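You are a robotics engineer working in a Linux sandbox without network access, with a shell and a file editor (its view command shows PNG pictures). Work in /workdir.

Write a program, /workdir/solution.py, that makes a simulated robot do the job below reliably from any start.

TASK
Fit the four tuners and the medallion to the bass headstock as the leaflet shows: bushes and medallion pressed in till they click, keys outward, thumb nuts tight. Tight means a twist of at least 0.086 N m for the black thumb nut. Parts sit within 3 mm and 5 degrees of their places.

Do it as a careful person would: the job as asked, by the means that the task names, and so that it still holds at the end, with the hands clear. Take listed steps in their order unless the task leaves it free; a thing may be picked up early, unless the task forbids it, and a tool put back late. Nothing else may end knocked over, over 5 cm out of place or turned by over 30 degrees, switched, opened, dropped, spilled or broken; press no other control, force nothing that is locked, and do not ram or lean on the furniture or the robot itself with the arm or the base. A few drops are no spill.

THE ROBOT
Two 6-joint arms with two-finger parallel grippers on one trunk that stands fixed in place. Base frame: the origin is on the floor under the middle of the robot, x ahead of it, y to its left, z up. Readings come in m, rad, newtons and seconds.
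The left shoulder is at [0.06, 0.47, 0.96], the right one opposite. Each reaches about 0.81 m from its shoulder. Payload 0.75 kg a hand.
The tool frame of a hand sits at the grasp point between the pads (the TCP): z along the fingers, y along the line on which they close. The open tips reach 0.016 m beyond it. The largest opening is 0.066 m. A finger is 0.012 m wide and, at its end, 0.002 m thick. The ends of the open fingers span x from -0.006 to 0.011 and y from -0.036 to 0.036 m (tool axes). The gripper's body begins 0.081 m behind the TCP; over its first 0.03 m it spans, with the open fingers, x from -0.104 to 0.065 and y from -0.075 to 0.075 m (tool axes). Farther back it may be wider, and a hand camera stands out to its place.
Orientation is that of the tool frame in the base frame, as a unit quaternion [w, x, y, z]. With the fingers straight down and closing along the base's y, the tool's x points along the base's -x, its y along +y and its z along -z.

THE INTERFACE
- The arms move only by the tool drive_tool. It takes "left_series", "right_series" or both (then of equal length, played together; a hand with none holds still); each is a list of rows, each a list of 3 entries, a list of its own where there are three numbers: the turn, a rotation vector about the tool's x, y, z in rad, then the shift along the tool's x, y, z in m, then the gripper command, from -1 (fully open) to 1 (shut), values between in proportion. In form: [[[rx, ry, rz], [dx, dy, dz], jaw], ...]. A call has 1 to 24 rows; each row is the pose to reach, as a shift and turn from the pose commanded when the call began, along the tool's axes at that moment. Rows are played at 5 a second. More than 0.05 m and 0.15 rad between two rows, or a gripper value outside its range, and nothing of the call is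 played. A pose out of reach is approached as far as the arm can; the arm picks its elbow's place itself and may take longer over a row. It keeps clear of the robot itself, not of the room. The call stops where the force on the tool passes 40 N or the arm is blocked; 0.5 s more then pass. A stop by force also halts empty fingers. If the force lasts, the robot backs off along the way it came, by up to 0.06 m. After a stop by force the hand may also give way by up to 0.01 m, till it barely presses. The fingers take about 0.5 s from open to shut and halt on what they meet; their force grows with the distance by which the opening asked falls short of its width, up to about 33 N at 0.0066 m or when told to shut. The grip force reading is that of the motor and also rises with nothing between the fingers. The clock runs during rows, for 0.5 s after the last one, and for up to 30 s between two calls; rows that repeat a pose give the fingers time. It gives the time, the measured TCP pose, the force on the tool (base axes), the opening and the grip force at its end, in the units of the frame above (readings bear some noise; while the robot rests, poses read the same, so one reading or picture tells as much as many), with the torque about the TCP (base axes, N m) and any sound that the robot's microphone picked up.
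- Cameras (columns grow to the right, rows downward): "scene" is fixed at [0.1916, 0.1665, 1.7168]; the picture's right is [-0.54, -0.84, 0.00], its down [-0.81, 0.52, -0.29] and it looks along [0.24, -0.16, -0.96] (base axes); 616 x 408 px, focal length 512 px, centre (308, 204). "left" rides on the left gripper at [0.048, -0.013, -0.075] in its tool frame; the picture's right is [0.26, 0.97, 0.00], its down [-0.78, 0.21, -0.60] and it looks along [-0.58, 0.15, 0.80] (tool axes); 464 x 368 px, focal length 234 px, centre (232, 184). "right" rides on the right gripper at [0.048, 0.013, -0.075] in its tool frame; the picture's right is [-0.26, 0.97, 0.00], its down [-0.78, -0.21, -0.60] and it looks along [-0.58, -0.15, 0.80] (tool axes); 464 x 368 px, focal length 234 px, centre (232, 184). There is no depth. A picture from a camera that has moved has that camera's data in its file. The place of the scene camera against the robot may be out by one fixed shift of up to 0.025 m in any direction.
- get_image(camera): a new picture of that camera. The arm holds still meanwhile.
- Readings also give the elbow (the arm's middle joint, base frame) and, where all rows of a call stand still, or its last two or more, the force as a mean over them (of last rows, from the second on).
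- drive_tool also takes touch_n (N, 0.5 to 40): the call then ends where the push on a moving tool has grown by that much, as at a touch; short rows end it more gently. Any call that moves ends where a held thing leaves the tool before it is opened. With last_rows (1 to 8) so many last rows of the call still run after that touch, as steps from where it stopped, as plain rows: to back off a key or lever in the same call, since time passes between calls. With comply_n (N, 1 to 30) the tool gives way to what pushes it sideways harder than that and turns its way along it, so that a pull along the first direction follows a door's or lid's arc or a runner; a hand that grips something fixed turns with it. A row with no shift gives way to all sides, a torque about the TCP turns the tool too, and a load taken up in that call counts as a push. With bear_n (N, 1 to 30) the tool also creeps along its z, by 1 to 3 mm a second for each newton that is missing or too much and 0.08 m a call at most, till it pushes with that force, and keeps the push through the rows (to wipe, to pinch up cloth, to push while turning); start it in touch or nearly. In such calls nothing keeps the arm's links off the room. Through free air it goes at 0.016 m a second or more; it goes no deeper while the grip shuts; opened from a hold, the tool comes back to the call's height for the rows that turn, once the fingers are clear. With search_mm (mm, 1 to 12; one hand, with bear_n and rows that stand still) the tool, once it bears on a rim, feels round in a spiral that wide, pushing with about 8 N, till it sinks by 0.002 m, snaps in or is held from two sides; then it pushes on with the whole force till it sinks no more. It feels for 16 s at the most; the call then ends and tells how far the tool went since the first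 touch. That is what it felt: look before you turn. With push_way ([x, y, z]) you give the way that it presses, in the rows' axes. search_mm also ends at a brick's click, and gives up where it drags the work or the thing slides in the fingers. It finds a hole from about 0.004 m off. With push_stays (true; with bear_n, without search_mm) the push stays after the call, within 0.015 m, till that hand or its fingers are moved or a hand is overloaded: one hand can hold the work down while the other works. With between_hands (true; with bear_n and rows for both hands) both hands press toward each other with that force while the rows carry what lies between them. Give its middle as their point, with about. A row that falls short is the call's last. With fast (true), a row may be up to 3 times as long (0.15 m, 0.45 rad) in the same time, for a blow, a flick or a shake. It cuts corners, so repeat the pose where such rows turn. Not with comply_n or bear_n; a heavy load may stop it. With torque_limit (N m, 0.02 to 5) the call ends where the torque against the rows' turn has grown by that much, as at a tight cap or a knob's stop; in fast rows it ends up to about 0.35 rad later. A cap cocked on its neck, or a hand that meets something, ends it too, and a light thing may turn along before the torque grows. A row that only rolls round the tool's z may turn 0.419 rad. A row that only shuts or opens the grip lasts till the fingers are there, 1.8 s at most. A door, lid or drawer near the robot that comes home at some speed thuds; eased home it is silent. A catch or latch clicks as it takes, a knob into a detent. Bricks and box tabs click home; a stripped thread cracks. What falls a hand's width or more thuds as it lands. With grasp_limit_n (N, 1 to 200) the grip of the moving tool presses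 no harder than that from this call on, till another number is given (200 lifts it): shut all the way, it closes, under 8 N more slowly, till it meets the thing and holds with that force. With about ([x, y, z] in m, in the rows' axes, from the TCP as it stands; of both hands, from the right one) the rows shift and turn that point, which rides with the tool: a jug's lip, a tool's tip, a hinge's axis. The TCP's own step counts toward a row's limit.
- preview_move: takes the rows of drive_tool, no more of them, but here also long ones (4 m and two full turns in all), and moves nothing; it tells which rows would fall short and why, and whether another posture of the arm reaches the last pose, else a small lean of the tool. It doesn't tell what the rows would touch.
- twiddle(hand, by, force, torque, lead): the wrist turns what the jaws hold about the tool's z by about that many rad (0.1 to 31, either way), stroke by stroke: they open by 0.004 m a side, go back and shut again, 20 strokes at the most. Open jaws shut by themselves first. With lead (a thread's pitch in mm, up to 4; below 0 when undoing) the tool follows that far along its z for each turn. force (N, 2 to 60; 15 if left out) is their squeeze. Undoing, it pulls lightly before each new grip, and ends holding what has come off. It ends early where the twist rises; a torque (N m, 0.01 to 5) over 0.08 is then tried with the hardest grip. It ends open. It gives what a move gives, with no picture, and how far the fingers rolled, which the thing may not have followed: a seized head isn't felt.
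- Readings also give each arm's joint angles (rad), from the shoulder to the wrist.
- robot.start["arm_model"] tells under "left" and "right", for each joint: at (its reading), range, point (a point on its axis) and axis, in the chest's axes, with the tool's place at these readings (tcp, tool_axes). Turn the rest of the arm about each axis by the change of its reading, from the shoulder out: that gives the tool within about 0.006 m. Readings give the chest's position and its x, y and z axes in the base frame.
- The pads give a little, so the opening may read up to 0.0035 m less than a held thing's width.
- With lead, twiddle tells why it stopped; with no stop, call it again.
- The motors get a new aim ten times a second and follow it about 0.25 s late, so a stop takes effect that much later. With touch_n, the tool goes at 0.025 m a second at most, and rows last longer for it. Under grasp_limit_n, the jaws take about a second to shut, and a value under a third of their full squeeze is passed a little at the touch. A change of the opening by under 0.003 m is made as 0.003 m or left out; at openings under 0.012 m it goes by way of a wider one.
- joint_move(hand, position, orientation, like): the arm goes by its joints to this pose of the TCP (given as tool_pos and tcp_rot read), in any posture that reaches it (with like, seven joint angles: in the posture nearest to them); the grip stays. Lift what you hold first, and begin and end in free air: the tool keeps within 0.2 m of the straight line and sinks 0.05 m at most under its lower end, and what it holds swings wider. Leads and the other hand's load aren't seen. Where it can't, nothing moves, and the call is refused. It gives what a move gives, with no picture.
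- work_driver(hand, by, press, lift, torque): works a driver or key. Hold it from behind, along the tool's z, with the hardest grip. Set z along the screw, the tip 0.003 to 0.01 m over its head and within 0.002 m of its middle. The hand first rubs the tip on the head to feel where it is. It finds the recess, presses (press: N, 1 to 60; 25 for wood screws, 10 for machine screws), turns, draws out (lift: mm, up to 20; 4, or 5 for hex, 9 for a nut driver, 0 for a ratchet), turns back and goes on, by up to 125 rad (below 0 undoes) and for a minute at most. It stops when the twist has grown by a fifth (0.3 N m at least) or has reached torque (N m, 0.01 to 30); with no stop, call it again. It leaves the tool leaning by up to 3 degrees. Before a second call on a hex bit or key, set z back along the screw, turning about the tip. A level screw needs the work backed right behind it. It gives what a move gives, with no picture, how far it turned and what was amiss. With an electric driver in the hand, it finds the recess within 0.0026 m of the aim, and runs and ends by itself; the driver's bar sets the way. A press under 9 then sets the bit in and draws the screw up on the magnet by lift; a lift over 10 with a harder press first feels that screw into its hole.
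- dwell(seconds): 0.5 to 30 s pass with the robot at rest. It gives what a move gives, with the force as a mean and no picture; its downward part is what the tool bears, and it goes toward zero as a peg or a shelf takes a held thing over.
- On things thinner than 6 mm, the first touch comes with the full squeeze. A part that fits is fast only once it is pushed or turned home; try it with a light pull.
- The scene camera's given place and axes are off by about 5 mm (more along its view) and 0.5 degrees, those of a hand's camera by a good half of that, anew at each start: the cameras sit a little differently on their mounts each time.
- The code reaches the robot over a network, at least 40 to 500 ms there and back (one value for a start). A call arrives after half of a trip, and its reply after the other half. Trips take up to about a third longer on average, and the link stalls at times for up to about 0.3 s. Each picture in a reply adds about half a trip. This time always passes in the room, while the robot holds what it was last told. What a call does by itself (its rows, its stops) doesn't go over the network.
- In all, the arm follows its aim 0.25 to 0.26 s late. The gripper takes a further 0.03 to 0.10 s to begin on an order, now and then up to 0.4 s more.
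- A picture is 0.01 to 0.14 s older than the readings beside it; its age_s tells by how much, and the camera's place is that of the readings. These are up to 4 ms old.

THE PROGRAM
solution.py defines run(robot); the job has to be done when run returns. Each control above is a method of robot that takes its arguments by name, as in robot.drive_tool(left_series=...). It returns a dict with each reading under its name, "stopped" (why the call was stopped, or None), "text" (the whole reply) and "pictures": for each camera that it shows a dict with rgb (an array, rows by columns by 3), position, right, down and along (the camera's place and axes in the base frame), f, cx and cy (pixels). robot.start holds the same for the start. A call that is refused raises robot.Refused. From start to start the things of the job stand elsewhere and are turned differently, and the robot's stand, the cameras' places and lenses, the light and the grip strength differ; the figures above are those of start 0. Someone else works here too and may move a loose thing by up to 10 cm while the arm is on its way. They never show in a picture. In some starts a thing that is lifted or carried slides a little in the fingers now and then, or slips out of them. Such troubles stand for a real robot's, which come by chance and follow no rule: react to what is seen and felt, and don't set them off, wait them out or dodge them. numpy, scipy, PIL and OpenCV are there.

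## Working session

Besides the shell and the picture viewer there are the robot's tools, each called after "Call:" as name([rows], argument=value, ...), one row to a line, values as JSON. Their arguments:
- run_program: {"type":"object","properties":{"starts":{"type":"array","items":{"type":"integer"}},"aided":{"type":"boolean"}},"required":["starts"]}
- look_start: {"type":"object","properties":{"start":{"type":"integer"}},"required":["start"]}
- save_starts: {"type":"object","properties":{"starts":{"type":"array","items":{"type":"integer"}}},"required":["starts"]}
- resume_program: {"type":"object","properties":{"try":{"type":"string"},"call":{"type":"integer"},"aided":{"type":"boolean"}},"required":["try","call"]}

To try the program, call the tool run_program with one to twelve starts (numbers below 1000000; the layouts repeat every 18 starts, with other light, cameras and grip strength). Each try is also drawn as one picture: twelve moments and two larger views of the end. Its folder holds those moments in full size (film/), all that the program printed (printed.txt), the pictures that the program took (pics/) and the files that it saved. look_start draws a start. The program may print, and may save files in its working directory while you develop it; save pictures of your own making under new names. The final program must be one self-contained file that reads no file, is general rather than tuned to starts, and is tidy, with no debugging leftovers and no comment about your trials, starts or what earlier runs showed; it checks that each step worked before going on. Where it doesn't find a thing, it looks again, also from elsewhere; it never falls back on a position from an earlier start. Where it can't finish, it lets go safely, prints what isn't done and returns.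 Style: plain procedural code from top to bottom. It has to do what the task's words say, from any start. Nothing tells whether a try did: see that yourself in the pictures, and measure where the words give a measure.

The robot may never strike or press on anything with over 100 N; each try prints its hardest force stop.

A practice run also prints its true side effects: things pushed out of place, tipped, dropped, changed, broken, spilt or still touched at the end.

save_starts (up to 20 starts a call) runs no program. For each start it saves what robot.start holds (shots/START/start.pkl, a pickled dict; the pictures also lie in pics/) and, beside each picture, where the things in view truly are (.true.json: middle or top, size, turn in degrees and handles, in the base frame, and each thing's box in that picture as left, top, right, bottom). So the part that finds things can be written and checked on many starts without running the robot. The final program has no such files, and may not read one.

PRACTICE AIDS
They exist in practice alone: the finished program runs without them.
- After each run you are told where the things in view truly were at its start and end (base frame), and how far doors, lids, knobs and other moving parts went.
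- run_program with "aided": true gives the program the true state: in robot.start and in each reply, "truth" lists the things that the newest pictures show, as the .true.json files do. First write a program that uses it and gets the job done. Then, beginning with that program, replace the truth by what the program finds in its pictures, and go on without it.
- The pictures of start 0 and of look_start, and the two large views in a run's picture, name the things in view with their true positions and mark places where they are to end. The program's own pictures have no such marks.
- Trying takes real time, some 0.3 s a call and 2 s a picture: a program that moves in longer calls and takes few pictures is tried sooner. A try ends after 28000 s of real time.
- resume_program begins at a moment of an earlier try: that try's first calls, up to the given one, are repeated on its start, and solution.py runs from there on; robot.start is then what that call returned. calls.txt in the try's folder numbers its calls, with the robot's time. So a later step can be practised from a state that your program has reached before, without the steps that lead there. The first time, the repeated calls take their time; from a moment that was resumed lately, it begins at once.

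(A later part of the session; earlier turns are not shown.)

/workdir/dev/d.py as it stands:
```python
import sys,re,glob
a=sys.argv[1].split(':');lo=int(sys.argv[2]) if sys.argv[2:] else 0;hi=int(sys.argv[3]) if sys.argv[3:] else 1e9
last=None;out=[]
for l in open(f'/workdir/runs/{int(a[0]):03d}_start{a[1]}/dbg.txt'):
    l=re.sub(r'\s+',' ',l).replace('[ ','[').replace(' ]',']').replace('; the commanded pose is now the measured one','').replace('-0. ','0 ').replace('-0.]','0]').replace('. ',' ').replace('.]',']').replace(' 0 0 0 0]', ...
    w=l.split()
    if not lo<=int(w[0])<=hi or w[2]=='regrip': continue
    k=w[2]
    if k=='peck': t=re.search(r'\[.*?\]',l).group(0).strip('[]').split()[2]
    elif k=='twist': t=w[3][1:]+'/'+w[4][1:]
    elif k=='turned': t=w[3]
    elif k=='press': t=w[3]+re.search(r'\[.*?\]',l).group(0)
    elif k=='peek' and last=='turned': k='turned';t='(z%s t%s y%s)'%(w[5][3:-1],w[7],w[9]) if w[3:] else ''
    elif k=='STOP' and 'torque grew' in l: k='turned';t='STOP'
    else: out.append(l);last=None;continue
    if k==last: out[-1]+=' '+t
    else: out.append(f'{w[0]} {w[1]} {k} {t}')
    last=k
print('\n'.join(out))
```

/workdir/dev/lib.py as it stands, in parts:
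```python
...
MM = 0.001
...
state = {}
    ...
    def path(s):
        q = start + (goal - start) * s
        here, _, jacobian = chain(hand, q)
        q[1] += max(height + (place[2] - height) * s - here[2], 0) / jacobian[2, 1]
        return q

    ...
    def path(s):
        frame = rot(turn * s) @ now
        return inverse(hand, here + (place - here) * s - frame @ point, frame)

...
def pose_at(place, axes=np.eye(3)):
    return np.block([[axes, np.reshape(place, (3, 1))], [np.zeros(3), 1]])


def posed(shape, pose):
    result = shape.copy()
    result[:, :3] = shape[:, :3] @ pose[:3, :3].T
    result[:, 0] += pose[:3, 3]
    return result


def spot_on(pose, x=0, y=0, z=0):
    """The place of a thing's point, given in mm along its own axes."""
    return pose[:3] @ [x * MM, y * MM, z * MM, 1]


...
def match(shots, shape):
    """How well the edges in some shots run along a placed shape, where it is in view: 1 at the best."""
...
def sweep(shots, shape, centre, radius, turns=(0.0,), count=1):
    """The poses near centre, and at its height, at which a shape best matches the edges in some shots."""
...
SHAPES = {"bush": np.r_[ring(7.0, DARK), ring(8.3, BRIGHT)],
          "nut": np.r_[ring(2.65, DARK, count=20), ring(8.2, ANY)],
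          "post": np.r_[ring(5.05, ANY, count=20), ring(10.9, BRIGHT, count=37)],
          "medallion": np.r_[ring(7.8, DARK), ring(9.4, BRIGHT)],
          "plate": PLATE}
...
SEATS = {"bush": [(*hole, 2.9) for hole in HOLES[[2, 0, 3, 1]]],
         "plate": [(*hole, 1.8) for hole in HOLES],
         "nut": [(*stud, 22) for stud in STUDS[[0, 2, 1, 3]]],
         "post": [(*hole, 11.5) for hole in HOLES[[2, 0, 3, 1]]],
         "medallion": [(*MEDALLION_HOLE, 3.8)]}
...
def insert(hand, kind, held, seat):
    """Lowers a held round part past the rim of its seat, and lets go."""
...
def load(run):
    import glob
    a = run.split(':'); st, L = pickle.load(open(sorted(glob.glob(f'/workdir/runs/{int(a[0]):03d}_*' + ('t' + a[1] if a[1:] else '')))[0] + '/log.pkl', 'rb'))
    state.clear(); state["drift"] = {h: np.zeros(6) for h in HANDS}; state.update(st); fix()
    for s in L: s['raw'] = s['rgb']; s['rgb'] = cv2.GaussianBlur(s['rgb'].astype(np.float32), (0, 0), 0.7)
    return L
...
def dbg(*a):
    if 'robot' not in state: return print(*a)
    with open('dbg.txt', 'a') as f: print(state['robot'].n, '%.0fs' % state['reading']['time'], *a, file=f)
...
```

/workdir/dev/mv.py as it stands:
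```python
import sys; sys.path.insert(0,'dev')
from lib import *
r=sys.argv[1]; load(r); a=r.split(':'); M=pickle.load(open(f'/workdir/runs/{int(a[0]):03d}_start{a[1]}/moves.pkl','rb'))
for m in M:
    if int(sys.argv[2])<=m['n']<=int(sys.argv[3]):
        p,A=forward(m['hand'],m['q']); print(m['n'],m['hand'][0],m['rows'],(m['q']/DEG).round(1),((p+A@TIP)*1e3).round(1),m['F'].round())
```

```bash
cd /workdir; python dev/d.py 39:17 812 835 | cut -c1-150; python dev/d.py 39:17 915 932 | cut -c1-150; python dev/mv.py 39:12 1541 1547 | tr -s ' '; python dev/mv.py 39:14 1451 1457 | tr -s ' ';python dev/mv.py 37:5 1001 1005 | tr -s ' '; grep -h " hold " runs/039*/dbg.txt runs/037*/dbg.txt | python -c "
import sys,re
for l in sys.stdin:
    v=[float(x) for x in re.search(r'\[(.*?)\]',l).group(1).split()]
    if max(map(abs,v[:3]))>1.6 or max(map(abs,v[3:]))>4: print(re.sub(r'\s+',' ',l)[:120])
" | head -30
```

```text
818 1478s sight3 [0.7 -1.4 -5.6 0 0 0.4] 0.91
818 1478s FETCH plate [-36 163.3 -47.8 0 0 -165.6] 0.15
818 1478s restage -2.0 [-36.2 295.2 -46.5 0 0 -151.1]
823 1493s sight1 [-0.8 0.9 0 0 0 -0.2] 0.92
826 1499s at [-0.6 0.1 -0.1] F [1 0 -2] gap 0.0205
829 1502s hold [-0.7 -0.4 1 1.3 -0.3 0.4] 0.86 tilt 1.4 gap 0.0036 [0.469, 0.22, 0.752] tilt 0 yaw -76.0
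832 1507s STOP stopped in row 5 (left hand): the held thing left the tool
832 1507s MISHAP stopped in row 5 (left hand): the held thing left the tool
916 1716s sight1 [-2.2 3.5 0 0 0 -0.6] 0.85
925 1731s at [1 0.6 2.2] F [0 0 6] gap 0.0202
928 1734s hold [-0.8 -1.8 -0.3 -3.2 -0.9 -0.9] 0.9 tilt 3.1 gap 0.0101 [0.453, 0.221, 0.749] tilt 6 yaw -65.0
931 1740s STOP stopped in row 7 (left hand): the held thing left the tool
931 1740s MISHAP stopped in row 7 (left hand): the held thing left the tool
1541 r 1 [ 33. 25.7 116.3 56.4 13.5 106. ] [ 438. -173.4 788.2] [1. 0. 0.]
1545 r 13 [ 33. 21.2 115.7 42. 17. 120.8] [ 437.8 -173. 819. ] [ 1. -0. 0.]
1546 r 1 [ 33. 21.2 115.7 42.9 16.9 119.8] [ 438.2 -172. 819.6] [ 1. -0. -0.]
1547 r 3 [ 33. 20.6 115.5 41.3 17.4 121.5] [ 438.1 -172.1 823.7] [ 0. 0. -1.]
1451 r 1 [ 33.1 26.4 115.7 58.4 13.2 105.3] [ 440.4 -171.1 785.5] [-1. -0. -1.]
1455 r 12 [ 33. 20.6 115.1 40.3 17.5 124. ] [ 440.4 -171.5 825.5] [-3. -1. -1.]
1456 r 1 [ 33. 20.6 115.1 41. 17.5 123.2] [ 440.8 -171.2 826. ] [ 1. 1. -1.]
1457 r 9 [ 42.8 52.1 52.5 9.8 52. 157.2] [518.3 -4.2 827.8] [-7. -7. -1.]
1001 l 1 [ -52.1 57.4 51.7 -13. 44.3 -153.5] [443.2 -79.6 786.2] [-5. 6. -0.]
1004 l 12 [ -52.2 52.3 48. -11.4 52.7 -155.6] [443.4 -80.9 855.4] [ 7. -10. -0.]
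1005 l 1 [ -52.2 52.4 47.9 -11.3 53.4 -155.7] [442.3 -79.3 854.8] [-4. 6. -2.]
473 697s hold [ 1.8 0.3 2. -0.1 1.3 -0.8] 0.53 tilt 1.0 gap 0.0037 truth [0.463, 0.173, 0.752] tilt 1 yaw -104.0 
494 729s hold [ 0.2 -1.9 -1. -0.6 -0.1 -1.6] 0.89 tilt 0.6 gap 0.0075 truth [0.428, 0.338, 0.754] tilt 3 yaw -92.0 
500 710s hold [-0.5 -0.6 -2.5 -2.4 0.9 0.1] 0.95 tilt 2.5 gap 0.0076 truth [0.374, 0.409, 0.75] tilt 5 yaw -50.0 
548 782s hold [ 0.8 2. 0.2 1.6 0.2 -0.1] 0.97 tilt 1.5 gap 0.007 truth [0.552, 0.218, 0.751] tilt 1 yaw -89.0 
566 746s hold [ 1.9 -0.8 2.2 -0.2 3.8 -1.1] 0.93 tilt 3.4 gap 0.0035 truth [0.694, 0.294, 0.747] tilt 5 yaw -104.0 
429 549s hold [1.1 0.9 2.4 2.7 1.8 0.2] 0.5 tilt 3.1 gap 0.0036 truth [0.46, 0.171, 0.752] tilt 0 yaw -116.0 
448 574s hold [ 2.6 -1.2 -0.2 0.9 1. -4.5] 0.89 tilt 1.6 gap 0.0084 truth [0.41, 0.298, 0.752] tilt 0 yaw -116.0 
468 599s hold [-0.9 0.4 2.3 1.1 -1.8 1.5] 0.89 tilt 5.8 gap 0.008 truth [0.577, 0.017, 0.802] tilt 8 yaw 89.0 
572 737s hold [ 0.9 -0.3 2.1 -0.3 4. 0.8] 0.87 tilt 3.9 gap 0.0032 truth [0.696, 0.299, 0.749] tilt 5 yaw -46.0 
429 586s hold [ 3.2 0.6 1.1 1.4 1.1 -0.4] 0.55 tilt 1.5 gap 0.0037 truth [0.555, 0.351, 0.752] tilt 0 yaw -86.0 
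510 699s hold [-0. 0.8 0.7 4.2 1. -0.3] 0.92 tilt 5.1 gap 0.0068 truth [0.488, 0.108, 0.803] tilt 4 yaw -90.0 
411 520s hold [ 0.2 -0.2 -1.7 0.8 -0.6 -0. ] 0.97 tilt 0.9 gap 0.0077 truth [0.415, 0.328, 0.752] tilt 0 yaw -74.0 
489 623s hold [ 1.6 -1. -2.2 -2. 0.6 -3.3] 0.92 tilt 2.2 gap 0.0086 truth [0.412, 0.326, 0.751] tilt 4 yaw -54.0 
611 786s hold [0.3 0.7 0.9 4.2 0.5 0.3] 0.8 tilt 4.1 gap 0.0067 truth [0.488, 0.038, 0.799] tilt 3 yaw -90.0 
928 1734s hold [-0.8 -1.8 -0.3 -3.2 -0.9 -0.9] 0.9 tilt 3.1 gap 0.0101 truth [0.453, 0.221, 0.749] tilt 6 yaw -65.0 
1026 1955s hold [-1.8 -0.2 -1.5 -2. -0.5 -0.8] 0.91 tilt 1.9 gap 0.0076 truth [0.463, 0.226, 0.749] tilt 4 yaw -57.0 
482 816s hold [1.4 0.6 2.1 1.6 1.7 0.6] 0.51 tilt 2.4 gap 0.0037 truth [0.443, 0.118, 0.754] tilt 0 yaw -67.0 
502 707s hold [ 1.8 -1.1 -2. -0.3 1.4 -4.4] 0.84 tilt 1.5 gap 0.0083 truth [0.442, 0.299, 0.749] tilt 0 yaw -64.0 
303 410s hold [ 0.2 0.9 -1.8 1.3 1. 0.1] 0.9 tilt 1.7 gap 0.0067 truth [0.425, 0.282, 0.751] tilt 0 yaw -104.0 
441 624s hold [-2.1 -1.3 1.2 1.3 2.5 1.4] 0.52 tilt 2.8 gap 0.0037 truth [0.463, 0.142, 0.753] tilt 0 yaw -87.0 
460 651s hold [-1.4 -1.1 -3.4 -4.2 1. 0.3] 0.8 tilt 4.0 gap 0.0077 truth [0.436, 0.294, 0.75] tilt 6 yaw -72.0 
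489 965s hold [ 2.8 0.7 2.1 2.3 1.3 -1.2] 0.5 tilt 2.6 gap 0.0037 truth [0.455, 0.178, 0.75] tilt 1 yaw -78.0 
507 995s hold [-0.7 -0.2 -3. -4.6 0.7 0.1] 0.86 tilt 4.6 gap 0.0076 truth [0.468, 0.286, 0.75] tilt 6 yaw -60.0 
245 352s hold [ 0. 0.1 -2.4 0.5 0.2 0.2] 0.96 tilt 0.6 gap 0.007 truth [0.474, 0.306, 0.752] tilt 0 yaw -94.0 
301 444s hold [ 0.6 -0.3 -2. 1.2 0.9 -1.7] 0.83 tilt 1.6 gap 0.0079 truth [0.472, 0.304, 0.75] tilt 0 yaw -51.0 
299 452s hold [ 1.4 -2.2 -0.9 -2.3 0.8 -4.4] 0.89 tilt 2.5 gap 0.0084 truth [0.374, 0.331, 0.753] tilt 3 yaw -95.0 
330 505s hold [-0.3 1.8 2.8 3.5 2.2 -1.4] 0.41 tilt 3.9 gap 0.0036 truth [0.45, 0.161, 0.752] tilt 0 yaw -105.0 
298 418s hold [-0.1 -0.1 2.4 0.9 1.1 0.9] 0.47 tilt 1.5 gap 0.0037 truth [0.455, 0.121, 0.752] tilt 0 yaw -85.0 
319 446s hold [ 0.4 -1. -1.9 -0.4 0.4 -1. ] 0.85 tilt 0.7 gap 0.0076 truth [0.471, 0.323, 0.751] tilt 3 yaw -63.0 
```

```bash
cd /workdir; cat > dev/pr.py <<'E'
import sys,re,glob,numpy as np
for d in sorted(sum([glob.glob(f'/workdir/runs/{int(a):03d}_*') for a in sys.argv[1:]],[])):
    o=[];kind=''
    for l in open(d+'/dbg.txt'):
        w=l.split()
        if w[2]=='CHECKPOINT': kind=w[3]; o.append('|') if kind in('bush','medallion') else 0
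        if w[2]=='over': o.append(''); g=float(w[-1])*1e3; fl=''
        if w[2]=='HEARD': fl='*'
        if w[2]=='STOP': fl='!'
        if w[2]=='press': v=re.search(r'\[(.*?)\]',l).group(1).split(); o[-1]='g%.0f %s%s(%s)'%(g,w[3],fl,','.join(v))
    print(d[-2:],' '.join(o)[:420])
E
python dev/pr.py 39 | grep -v "^t1"; cat > dev/t3.py <<'E'
import sys; sys.path.insert(0,'dev')
from lib import *
import re
o={True:[],False:[]}
for r in '3 9 10 11 12 13 14 15 16'.split():
    L=load('39:'+r); k=-1
    for l in open(f'runs/039_start{r}/dbg.txt'):
        w=l.split()
        if w[2]=='CHECKPOINT': kind=w[3]; k+=kind=='post'
        if w[2]=='placed' and kind=='post':
            S=[s for s in L if int(w[0])-4<=s['n']<=int(w[0])]; seat=SEATS['post'][k]
            p=pose_at(spot_on(state['head'],*seat[:2],2.9)); sh=SHAPES['bush']
            o['neg' in S[0]['tag']].append(match(S,posed(sh,sweep(S,sh,spot_on(p),1.2*MM)[0])))
print(np.sort(o[True]),np.sort(o[False]))
E
python dev/t3.py
```

```text
10 | g10 12(-3.,-3.2,-4.) g13 12*(-1.1,0.6,-2.3) | g10 22(-1.2,0.1,-1.4) g14 25(-0.3,1.,-1.9) g10 28(-1.4,1.4,-2.) g12 28(-1.,1.3,-1.8) g10 18*(-1.4,0.,-1.7) | g10 22*(-1.6,-0.,-2.8) | g10 22(-1.2,0.8,-2.7) g13 12*(0.1,0.7,-0.8) | g0 12*(-0.,0.,0.1)
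11 | g10 12*(-0.2,0.7,-1.1) | g10 18!(-0.8,2.3,-1.4) g13 12*(-1.2,0.7,-1.4) | g11 12*(-0.7,0.5,-1.) | g10 22(0.3,-1.,-0.8) g13 6*(-0.1,-0.1,-0.) | g0 12*(-0.8,-0.1,0.1)
12 | g10 12(-3.,-1.8,-3.9) g13 12*(-1.7,-1.,-1.6) | g10 22(-0.7,-0.8,-1.9) g13 6*(-0.1,0.1,-1.) | g10 12*(-0.2,0.1,-1.2) | g10 12*(0.,0.3,-0.6) | g0 18*(0.6,-0.5,-0.9)
13 | g10 22(-1.4,-0.3,-3.6) g13 12*(-2.,0.,-2.7) | g10 22(-0.6,-0.6,-1.9) g13 12*(-0.6,0.7,-2.3) | g11 12*(-0.5,0.8,-2.3) | g10 12*(-0.8,-0.2,-1.9) | g0 12*(0.6,-0.8,-0.9)
14 | g10 18*(-0.8,-1.,-2.7) | g10 12*(-1.,0.2,-2.5) | g10 22(-1.1,-1.3,-3.) g13 12*(-0.9,-0.3,-2.1) | g10 22(-1.,0.4,-2.7) g14 25(-0.5,-0.,-1.8) g10 6*(-0.3,-0.4,-0.9) | g0 18*(-0.2,-0.2,-0.2)
15 | g10 18*(-1.1,0.6,-1.8) | g10 22(-2.8,6.1,-3.9) g13 18*(-0.1,0.8,-1.9) | g10 12(-2.5,-2.2,-4.1) g13 12*(-0.1,-0.5,-2.1) | g10 22(-0.3,-0.8,-1.2) g13 18*(-1.,1.,-1.2) | g0 12*(-0.2,-0.6,-0.2)
16 | g10 12*(-0.1,-0.2,-2.4) | g10 22(-0.3,2.,-1.6) g13 25(-1.7,0.3,-2.3) g10 28(-0.8,-0.2,-0.8) g12 22*(-0.1,0.9,-1.2) | g11 22(-0.1,-1.5,-0.8) g13 12*(-0.7,0.1,-0.8) | g10 12*(-0.7,0.7,-0.3) | g0 18*(-0.4,0.1,-1.3)
17 | g10 22(-2.,-1.2,-6.5) g13 12(-2.5,-2.3,-6.1) g10 28(-2.5,1.2,-4.1) g13 6*(-2.5,0.2,-4.7) | g11 22(0.2,0.7,4.1) g13 12*(-0.1,0.4,-2.6) | g10 12*(-2.6,-2.,-4.7) | g9 12!(-0.7,-0.,-0.)
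t2 | g10 22(-2.5,-1.3,-2.9) g13 12*(-1.8,-0.2,-0.4) | g10 22(10.,2.3,10.4) g13 1(30.4,1.6,86.9) g10 1(14.5,1.4,52.7) g13 28(-5.5,1.9,-0.3) g11 18*(0.1,1.6,-0.6) |
t3 | g10 18(-3.,-1.9,-4.3) g13 18*(-2.3,-2.1,-4.3) | g10 22(-0.7,1.8,-1.9) g13 12*(-0.6,-0.2,-1.4) | g10 12*(-1.2,0.1,-1.9) | g11 22(-0.9,2.1,-1.9) g13 12*(-1.2,0.8,-1.1) | g0 18*(-0.7,0.1,-1.2)
t9 | g10 22(-1.5,-1.2,-2.1) g13 25(-1.7,0.6,-2.2) g10 18*(-1.,0.4,-1.7) | g10 22(-0.9,0.8,-1.4) g13 12*(-0.6,-0.2,-1.7) | g10 12(-2.2,5.2,-3.5) g13 6*(-0.,0.3,-1.) | g10 22(-1.4,1.1,-2.4) g13 18*(-1.5,1.1,-1.2) | g0 18*(0.4,-0.1,-1.3)
[0.82 0.82 0.82 0.84 0.84 0.84 0.84 0.84 0.85 0.85 0.85 0.85 0.85 0.86 0.86 0.87 0.87 0.88 0.88 0.88 0.89 0.89 0.89 0.89 0.89 0.9  0.9  0.9  0.9  0.9  0.9  0.9  0.9  0.9  0.91 0.91] [0.28 0.29 0.29 0.29 0.29 0.29 0.3  0.3  0.31 0.31 0.31 0.31 0.31 0.31 0.31 0.32 0.32 0.32 0.32 0.32 0.32 0.32 0.32 0.32 0.32 0.33 0.33 0.33 0.33 0.34 0.34 0.34 0.35 0.36 0.36 0.37 0.89 0.89]
```

```bash
cd /workdir && ls -la src dev && cat build.sh && wc -l src/*.py && cat src/a_kin.py src/b_move.py
```

```text
dev:
total 454572
drwxr-xr-x 2 agent agent     4096 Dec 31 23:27 .
drwxr-xr-x 9 agent agent     4096 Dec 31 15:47 ..
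-rw-r--r-- 1 agent agent     4305 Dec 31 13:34 base.py
-rw-r--r-- 1 agent agent 63563843 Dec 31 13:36 cal1.pkl
-rw-r--r-- 1 agent agent     2631 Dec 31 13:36 cal1.py
-rw-r--r-- 1 agent agent 63578306 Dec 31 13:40 cal2.pkl
-rw-r--r-- 1 agent agent     2042 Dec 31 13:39 cal2.py
-rw-r--r-- 1 agent agent     5615 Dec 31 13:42 cal3.py
-rw-r--r-- 1 agent agent 67303042 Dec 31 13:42 cal3_dir.pkl
-rw-r--r-- 1 agent agent 67303042 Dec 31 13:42 cal3_gain.pkl
-rw-r--r-- 1 agent agent 67303042 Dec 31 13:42 cal3_none.pkl
-rw-r--r-- 1 agent agent 67303042 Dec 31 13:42 cal3_sg.pkl
-rw-r--r-- 1 agent agent      622 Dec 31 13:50 cal4.py
-rw-r--r-- 1 agent agent     3799 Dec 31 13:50 cal4h.py
-rw-r--r-- 1 agent agent 67195231 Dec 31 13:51 cal5.pkl
-rw-r--r-- 1 agent agent     3030 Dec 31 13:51 cal5.py
-rw-r--r-- 1 agent agent     3781 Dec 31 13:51 cal5h.py
-rw-r--r-- 1 agent agent     3407 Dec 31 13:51 cal6.py
-rw-r--r-- 1 agent agent     3623 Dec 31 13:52 cal7.py
-rw-r--r-- 1 agent agent     1092 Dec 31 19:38 d.py
-rwxr-xr-x 1 agent agent      360 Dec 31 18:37 d.sh
-rw-r--r-- 1 agent agent     2224 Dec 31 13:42 dir.txt
-rw-r--r-- 1 agent agent     7044 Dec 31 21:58 e1.py
-rw-r--r-- 1 agent agent     1585 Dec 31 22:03 e2.py
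-rw-r--r-- 1 agent agent      486 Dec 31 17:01 ed.py
-rwxr-xr-x 1 agent agent      441 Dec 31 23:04 ev.sh
-rw-r--r-- 1 agent agent     1652 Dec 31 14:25 fg1.py
-rw-r--r-- 1 agent agent     3289 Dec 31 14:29 fg2.py
-rw-r--r-- 1 agent agent      854 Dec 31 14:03 fr1.py
-rw-r--r-- 1 agent agent      657 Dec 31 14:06 fr2.py
-rw-r--r-- 1 agent agent      421 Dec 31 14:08 fr3.py
-rw-r--r-- 1 agent agent      964 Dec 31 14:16 fr4.py
-rw-r--r-- 1 agent agent      793 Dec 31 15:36 fr5.py
-rw-r--r-- 1 agent agent      585 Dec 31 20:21 full.py
-rw-r--r-- 1 agent agent     2223 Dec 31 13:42 gain.txt
-rw-r--r-- 1 agent agent     1546 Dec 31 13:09 geo.py
-rw-r--r-- 1 agent agent     1693 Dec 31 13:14 kin0.py
-rw-r--r-- 1 agent agent    65071 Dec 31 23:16 lib.py
-rw-r--r-- 1 agent agent     1351 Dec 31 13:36 mont.py
-rw-r--r-- 1 agent agent      633 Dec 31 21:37 moved.py
-rw-r--r-- 1 agent agent      377 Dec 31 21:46 mv.py
-rw-r--r-- 1 agent agent     2124 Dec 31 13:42 none.txt
-rw-r--r-- 1 agent agent      676 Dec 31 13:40 o1.py
-rw-r--r-- 1 agent agent      412 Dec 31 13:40 o2.py
-rw-r--r-- 1 agent agent      704 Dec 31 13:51 outline.npy
-rw-r--r-- 1 agent agent      640 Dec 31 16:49 p1.py
-rw-r--r-- 1 agent agent      667 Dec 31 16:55 p2.py
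-rw-r--r-- 1 agent agent      633 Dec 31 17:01 p3.py
-rw-r--r-- 1 agent agent      764 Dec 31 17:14 p4.py
-rw-r--r-- 1 agent agent      991 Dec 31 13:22 plot.py
-rw-r--r-- 1 agent agent      902 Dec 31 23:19 pn.py
-rw-r--r-- 1 agent agent      573 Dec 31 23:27 pr.py
-rw-r--r-- 1 agent agent      356 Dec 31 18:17 q1.py
-rw-r--r-- 1 agent agent  1554540 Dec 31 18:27 q2.pkl
-rw-r--r-- 1 agent agent     1479 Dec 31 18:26 q2.py
-rw-r--r-- 1 agent agent     1205 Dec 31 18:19 q3.py
-rw-r--r-- 1 agent agent      810 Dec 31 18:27 q4.py
-rw-r--r-- 1 agent agent      334 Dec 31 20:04 q5.py
-rw-r--r-- 1 agent agent      950 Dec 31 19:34 q6.py
-rw-r--r-- 1 agent agent      615 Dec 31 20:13 q7.py
-rw-r--r-- 1 agent agent      592 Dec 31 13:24 s2.py
-rw-r--r-- 1 agent agent      874 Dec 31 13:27 s3.py
-rw-r--r-- 1 agent agent     2231 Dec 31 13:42 sg.txt
-rw-r--r-- 1 agent agent     1024 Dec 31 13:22 sysid.py
-rw-r--r-- 1 agent agent      762 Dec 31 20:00 t.py
-rw-r--r-- 1 agent agent      844 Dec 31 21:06 t1.py
-rw-r--r-- 1 agent agent      454 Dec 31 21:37 t2.py
-rw-r--r-- 1 agent agent      631 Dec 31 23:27 t3.py
-rw-r--r-- 1 agent agent      442 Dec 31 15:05 v.py
-rw-r--r-- 1 agent agent      922 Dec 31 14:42 vis.py
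-rw-r--r-- 1 agent agent       74 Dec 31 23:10 x.py
-rw-r--r-- 1 agent agent     2298 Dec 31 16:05 x_bush.py
-rw-r--r-- 1 agent agent     1221 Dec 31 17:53 x_nut1.py

src:
total 92
drwxr-xr-x 2 agent agent  4096 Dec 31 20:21 .
drwxr-xr-x 9 agent agent  4096 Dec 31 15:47 ..
-rw-r--r-- 1 agent agent  3327 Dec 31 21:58 a_kin.py
-rw-r--r-- 1 agent agent  6694 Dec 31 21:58 b_move.py
-rw-r--r-- 1 agent agent  8616 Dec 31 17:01 c_see.py
-rw-r--r-- 1 agent agent  7129 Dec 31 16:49 d_cal.py
-rw-r--r-- 1 agent agent  9067 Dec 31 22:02 e_survey.py
-rw-r--r-- 1 agent agent 10963 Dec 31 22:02 f_skill.py
-rw-r--r-- 1 agent agent  1692 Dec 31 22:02 g_bush.py
-rw-r--r-- 1 agent agent  5159 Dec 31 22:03 h_plate.py
-rw-r--r-- 1 agent agent  3338 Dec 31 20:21 i_nut.py
-rw-r--r-- 1 agent agent  2134 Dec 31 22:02 j_post.py
-rw-r--r-- 1 agent agent  3050 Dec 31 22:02 m_job.py
-rw-r--r-- 1 agent agent  3902 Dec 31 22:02 z_dev.py
#!/bin/bash
cd /workdir; cat src/[a-y]_*.py src/z_dev.py > dev/lib.py; cp dev/lib.py solution.py; cat >> solution.py
  103 src/a_kin.py
  161 src/b_move.py
  200 src/c_see.py
  137 src/d_cal.py
  198 src/e_survey.py
  228 src/f_skill.py
   37 src/g_bush.py
  105 src/h_plate.py
   76 src/i_nut.py
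   36 src/j_post.py
   76 src/m_job.py
   64 src/z_dev.py
 1421 total
"""Fits the bushes, tuner plates, thumb nuts, string posts and the medallion to the bass headstock."""
import cv2
import numpy as np
from scipy.interpolate import CubicSpline
from scipy.spatial.transform import Rotation

MM = 0.001
DEG = np.pi / 180
UP = np.array([0.0, 0.0, 1.0])
HANDS = ("left", "right")

# ---------------------------------------------------------------- the arms

SHOULDER = {"left": np.array([0.06, 0.47, 0.96]), "right": np.array([0.06, -0.47, 0.96])}
SIDE = {"left": 1, "right": -1}
JOINT_SIGNS = {"left": np.array([-1, 1, 1, -1, 1, -1]), "right": np.ones(6)}
UPPER_ARM = np.array([0.0595, 0.0, 0.3])
FOREARM = 0.3
HAND_LENGTH = 0.1997
REACH = 0.592
EASY_REACH = 0.57
STIFFNESS = np.array([300, 230, 200, 60, 70, 20])
FULL_GAP = 0.066
FLIP = 165 * DEG

state = {}


def rot_y(angle):
    c, s = np.cos(angle), np.sin(angle)
    return np.array([[c, 0, s], [0, 1, 0], [-s, 0, c]])


def rot_z(angle):
    c, s = np.cos(angle), np.sin(angle)
    return np.array([[c, -s, 0], [s, c, 0], [0, 0, 1]])


def rot(vector):
    return cv2.Rodrigues(np.array(vector, float))[0]


def rotvec(matrix):
    return Rotation.from_matrix(matrix).as_rotvec()


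def norm(vector):
    return np.linalg.norm(vector, axis=-1)


def wrap(angle):
    return (angle + np.pi) % (2 * np.pi) - np.pi


def other_than(hand):
    return HANDS[hand == "left"]


def chain(hand, q):
    """The TCP's place and axes at the joint angles q, and its Jacobian."""
    frames = [rot_z(q[0])]
    for turn, angle in zip((rot_y, rot_y, rot_z, rot_y, rot_z), q[1:]):
        frames.append(frames[-1] @ turn(angle))
    elbow = SHOULDER[hand] + frames[1] @ UPPER_ARM
    wrist = elbow + frames[2][:, 2] * FOREARM
    place = wrist + frames[5][:, 2] * HAND_LENGTH
    axes = np.array([frame[:, k] for frame, k in zip(frames, (2, 1, 1, 2, 1, 2))])
    pivots = np.array([SHOULDER[hand], SHOULDER[hand], elbow, wrist, wrist, wrist])
    return place, frames[5], np.vstack([np.cross(axes, place - pivots).T, axes.T])


def forward(hand, q):
    return chain(hand, q)[:2]


def wrist_of(hand, place, axes):
    return place - axes[:, 2] * HAND_LENGTH - SHOULDER[hand]


def inverse(hand, place, axes):
    wrist = wrist_of(hand, place, axes)
    upper, crank = norm(UPPER_ARM), np.arctan2(UPPER_ARM[0], UPPER_ARM[2])
    bend = np.arccos(np.clip((wrist @ wrist - upper**2 - FOREARM**2) / (2 * upper * FOREARM), -1, 1))
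    waist = np.arctan2(wrist[1], wrist[0])
    lift = (np.arctan2(norm(wrist[:2]), wrist[2]) - crank
            - np.arctan2(FOREARM * np.sin(bend), upper + FOREARM * np.cos(bend)))
    m = (rot_z(waist) @ rot_y(lift + bend + crank)).T @ axes
    return np.array([waist, lift, bend + crank, np.arctan2(m[1, 2], m[0, 2]),
                     np.arccos(np.clip(m[2, 2], -1, 1)), np.arctan2(m[2, 1], -m[2, 0])])


def bearing(hand, place):
    return np.arctan2(place[1] - SHOULDER[hand][1], place[0] - SHOULDER[hand][0])


def attitude(heading, lean, roll):
    """Tool axes: fingers down, leaning by lean toward heading, rolled about themselves."""
    return rot_z(heading) @ rot_y(np.pi - lean) @ rot_z(roll)


def flipped(hand, place, lean):
    """The working attitude: leaning outward with the camera outermost, where it looks straight down."""
    return attitude(bearing(hand, place) - SIDE[hand] * 16 * DEG, lean, np.pi)


# ---------------------------------------------------------------- moving

def note(reply):
    state["reading"], heard = reply, str(reply.get("heard"))
    state["clicks"] += ("snap" in heard or "click" in heard) - ("pop" in heard)


def reading(hand, name):
    return np.array(state["reading"][f"{hand}_{name}"])


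def read_joints(hand):
    """The joint angles, refined by the finer reading of the TCP's pose."""
    q = np.delete(reading(hand, "joint angles"), 2) * JOINT_SIGNS[hand]
    place, axes, jacobian = chain(hand, q)
    read_axes = Rotation.from_quat(np.roll(reading(hand, "tcp_rot"), -1)).as_matrix()
    miss = np.r_[reading(hand, "tool_pos") - place, rotvec(read_axes @ axes.T)]
    weighted = jacobian.T * np.repeat([100, 1], 3)
    return q + np.linalg.solve(weighted @ jacobian + np.eye(6), weighted @ miss)


def true_joints(hand):
    return read_joints(hand) + state["errors"][hand][:6]


def tool(hand):
    """Where the TCP truly is."""
    return forward(hand, true_joints(hand))


def aim(hand):
    """The true joint angles that the arm was last told to take."""
    return inverse(hand, *state["told"][hand]) + state["errors"][hand][:6]


def steer(hand, q, way=0.0, force=np.zeros(3)):
    """The aim that brings the soft joints to q, each coming the given way, while the TCP pushes with force."""
    load = 21.7 * (rot_y(q[1]) @ UPPER_ARM)[0] + 12.9 * FOREARM * np.sin(q[1] + q[2])
    sag = np.array([0, 2.43 * load, 10, 0, -1, 0]) * 1e-3 + state["drift"][hand]
    friction = np.array([2.2, 4.3 + 1.28 * abs(load), 6.5, 2, 2, 1]) * 1e-3
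    return q - sag + friction * np.clip(way / 1e-3, -1, 1) + force @ chain(hand, q)[2][:3] / STIFFNESS


def jaw_for(hand):
    return float(np.clip(1 - 2 * state["gap"][hand] / FULL_GAP, -1, 1))


def reset_aim(hand):
    """Tells the arm to stay where it is, so that its aim is known again; where it may not, it backs off first."""
    robot = state["robot"]
    for _ in range(6):
        place, axes = state["told"][hand] = forward(hand, steer(hand, read_joints(hand)))
        orientation = np.roll(Rotation.from_matrix(axes).as_quat(), 1)
        try:
            return note(robot.joint_move(hand=hand, position=place.tolist(), orientation=orientation.tolist()))
        except robot.Refused:
            shift = (0.01 * UP + 0.02 * (SHOULDER[hand] - place)) @ axes
            note(robot.drive_tool(**{f"{hand}_series": [[[0, 0, 0], shift.tolist(), jaw_for(hand)]]}))
    raise RuntimeError(f"the {hand} arm is stuck")


def stride(hand, a, b, pace):
    """How many rows it takes from one set of joint angles to another."""
    if np.allclose(a[:5], b[:5]):
        return abs(a[5] - b[5]) / 0.4
    (start, frame), (place, axes) = forward(hand, a), forward(hand, b)
    return max(norm(place - start) / pace, norm(rotvec(frame.T @ axes)) / 0.14)


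def play(hand, aims, gap=None, **options):
    """Drives the arm through a list of aims; tells why it stopped, if it did."""
    if gap is not None:
        state["gap"][hand] = gap
    jaw, poses = jaw_for(hand), []
    for a, b in zip([aim(hand)] + aims, aims):
        count = int(stride(hand, a, b, 0.047)) + 1
        poses += [forward(hand, q - state["errors"][hand][:6]) for q in np.linspace(a, b, count + 1)[1:]]
    for first in range(0, len(poses), 24):
        (start, frame), batch = state["told"][hand], poses[first:first + 24]
        rows = [[rotvec(frame.T @ axes).tolist(), (frame.T @ (place - start)).tolist(), jaw] for place, axes in batch]
        note(state["robot"].drive_tool(**{f"{hand}_series": rows}, **options))
        state["told"][hand] = batch[-1]
        stopped = state["reading"]["stopped"]
        if stopped:
            for either in sorted(HANDS, key=lambda either: either != hand):
                reset_aim(either)
            return stopped
    return None


def follow(hand, path, pace, learning=0.0, **options):
    """Follows path, which gives true joint angles for 0 to 1, in rows no longer than pace, and rests at its end.

    In free air, the share learning of what the joints miss goes into later aims.
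    """
    count = int(4.2 * max(stride(hand, path(s), path(s + 0.25), pace) for s in (0, 0.25, 0.5, 0.75))) + 1
    stations = [path(s) for s in np.linspace(0, 1, count + 1)]
    aims = [steer(hand, b, (b - a) * count) for a, b in zip(stations, stations[1:])]
    stopped = play(hand, aims + [aims[-1], steer(hand, stations[-1])], **options)
    if stopped:
        raise RuntimeError(stopped)
    state["drift"][hand] += learning * np.clip(true_joints(hand) - stations[-1], -0.006, 0.006)


def swing(hand, place, axes, **options):
    """Goes to a pose by the joints, without dipping on the way."""
    start, goal = true_joints(hand), inverse(hand, place, axes)
    height = forward(hand, start)[0][2]

    def path(s):
        q = start + (goal - start) * s
        here, _, jacobian = chain(hand, q)
        q[1] += max(height + (place[2] - height) * s - here[2], 0) / jacobian[2, 1]
        return q

    follow(hand, path, 0.044, 0.15, **options)


def where(hand, point):
    """Where a point of the tool is."""
    place, axes = tool(hand)
    return place + axes @ point


def slide(hand, point, place, axes=None, pace=0.012, **options):
    """Takes a point of the tool to a place in a straight line, while the tool turns to axes."""
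    here, now = where(hand, point), tool(hand)[1]
    turn = np.zeros(3) if axes is None else rotvec(axes @ now.T)

    def path(s):
        frame = rot(turn * s) @ now
        return inverse(hand, here + (place - here) * s - frame @ point, frame)

    follow(hand, path, pace, **options)


def nudge(hand, point, shift, turn=0.0, **options):
    """Shifts a point of the tool a little by the shoulder and the wrist alone, which step the finest."""
    q = true_joints(hand)
    _, axes, jacobian = chain(hand, q)
    moves = jacobian[:3] + np.cross(jacobian[3:].T, axes @ point).T
    change, used = np.zeros(6), [1, 3, 4, 5]
    change[used] = np.linalg.solve(np.vstack([moves, jacobian[5]])[:, used], np.r_[shift, turn])
    change /= max(abs(change).max() / 0.12, 1)
    follow(hand, lambda s: q + change * s, 0.004, **options)


def settle(hand, point, place, within, height, tries=8):
    """Nudges a point of the tool till it is about within a distance of a place and a height of its level."""
    for leeway in np.linspace(1, 1.7, tries):
        miss = place - where(hand, point)
        if norm(miss[:2]) < within * leeway and abs(miss[2]) < height * leeway:
            break
        nudge(hand, point, miss, learning=0.25)


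def set_gap(hand, gap, **options):
    play(hand, [aim(hand)], gap, **options)
    return float(reading(hand, "finger_gap"))
```

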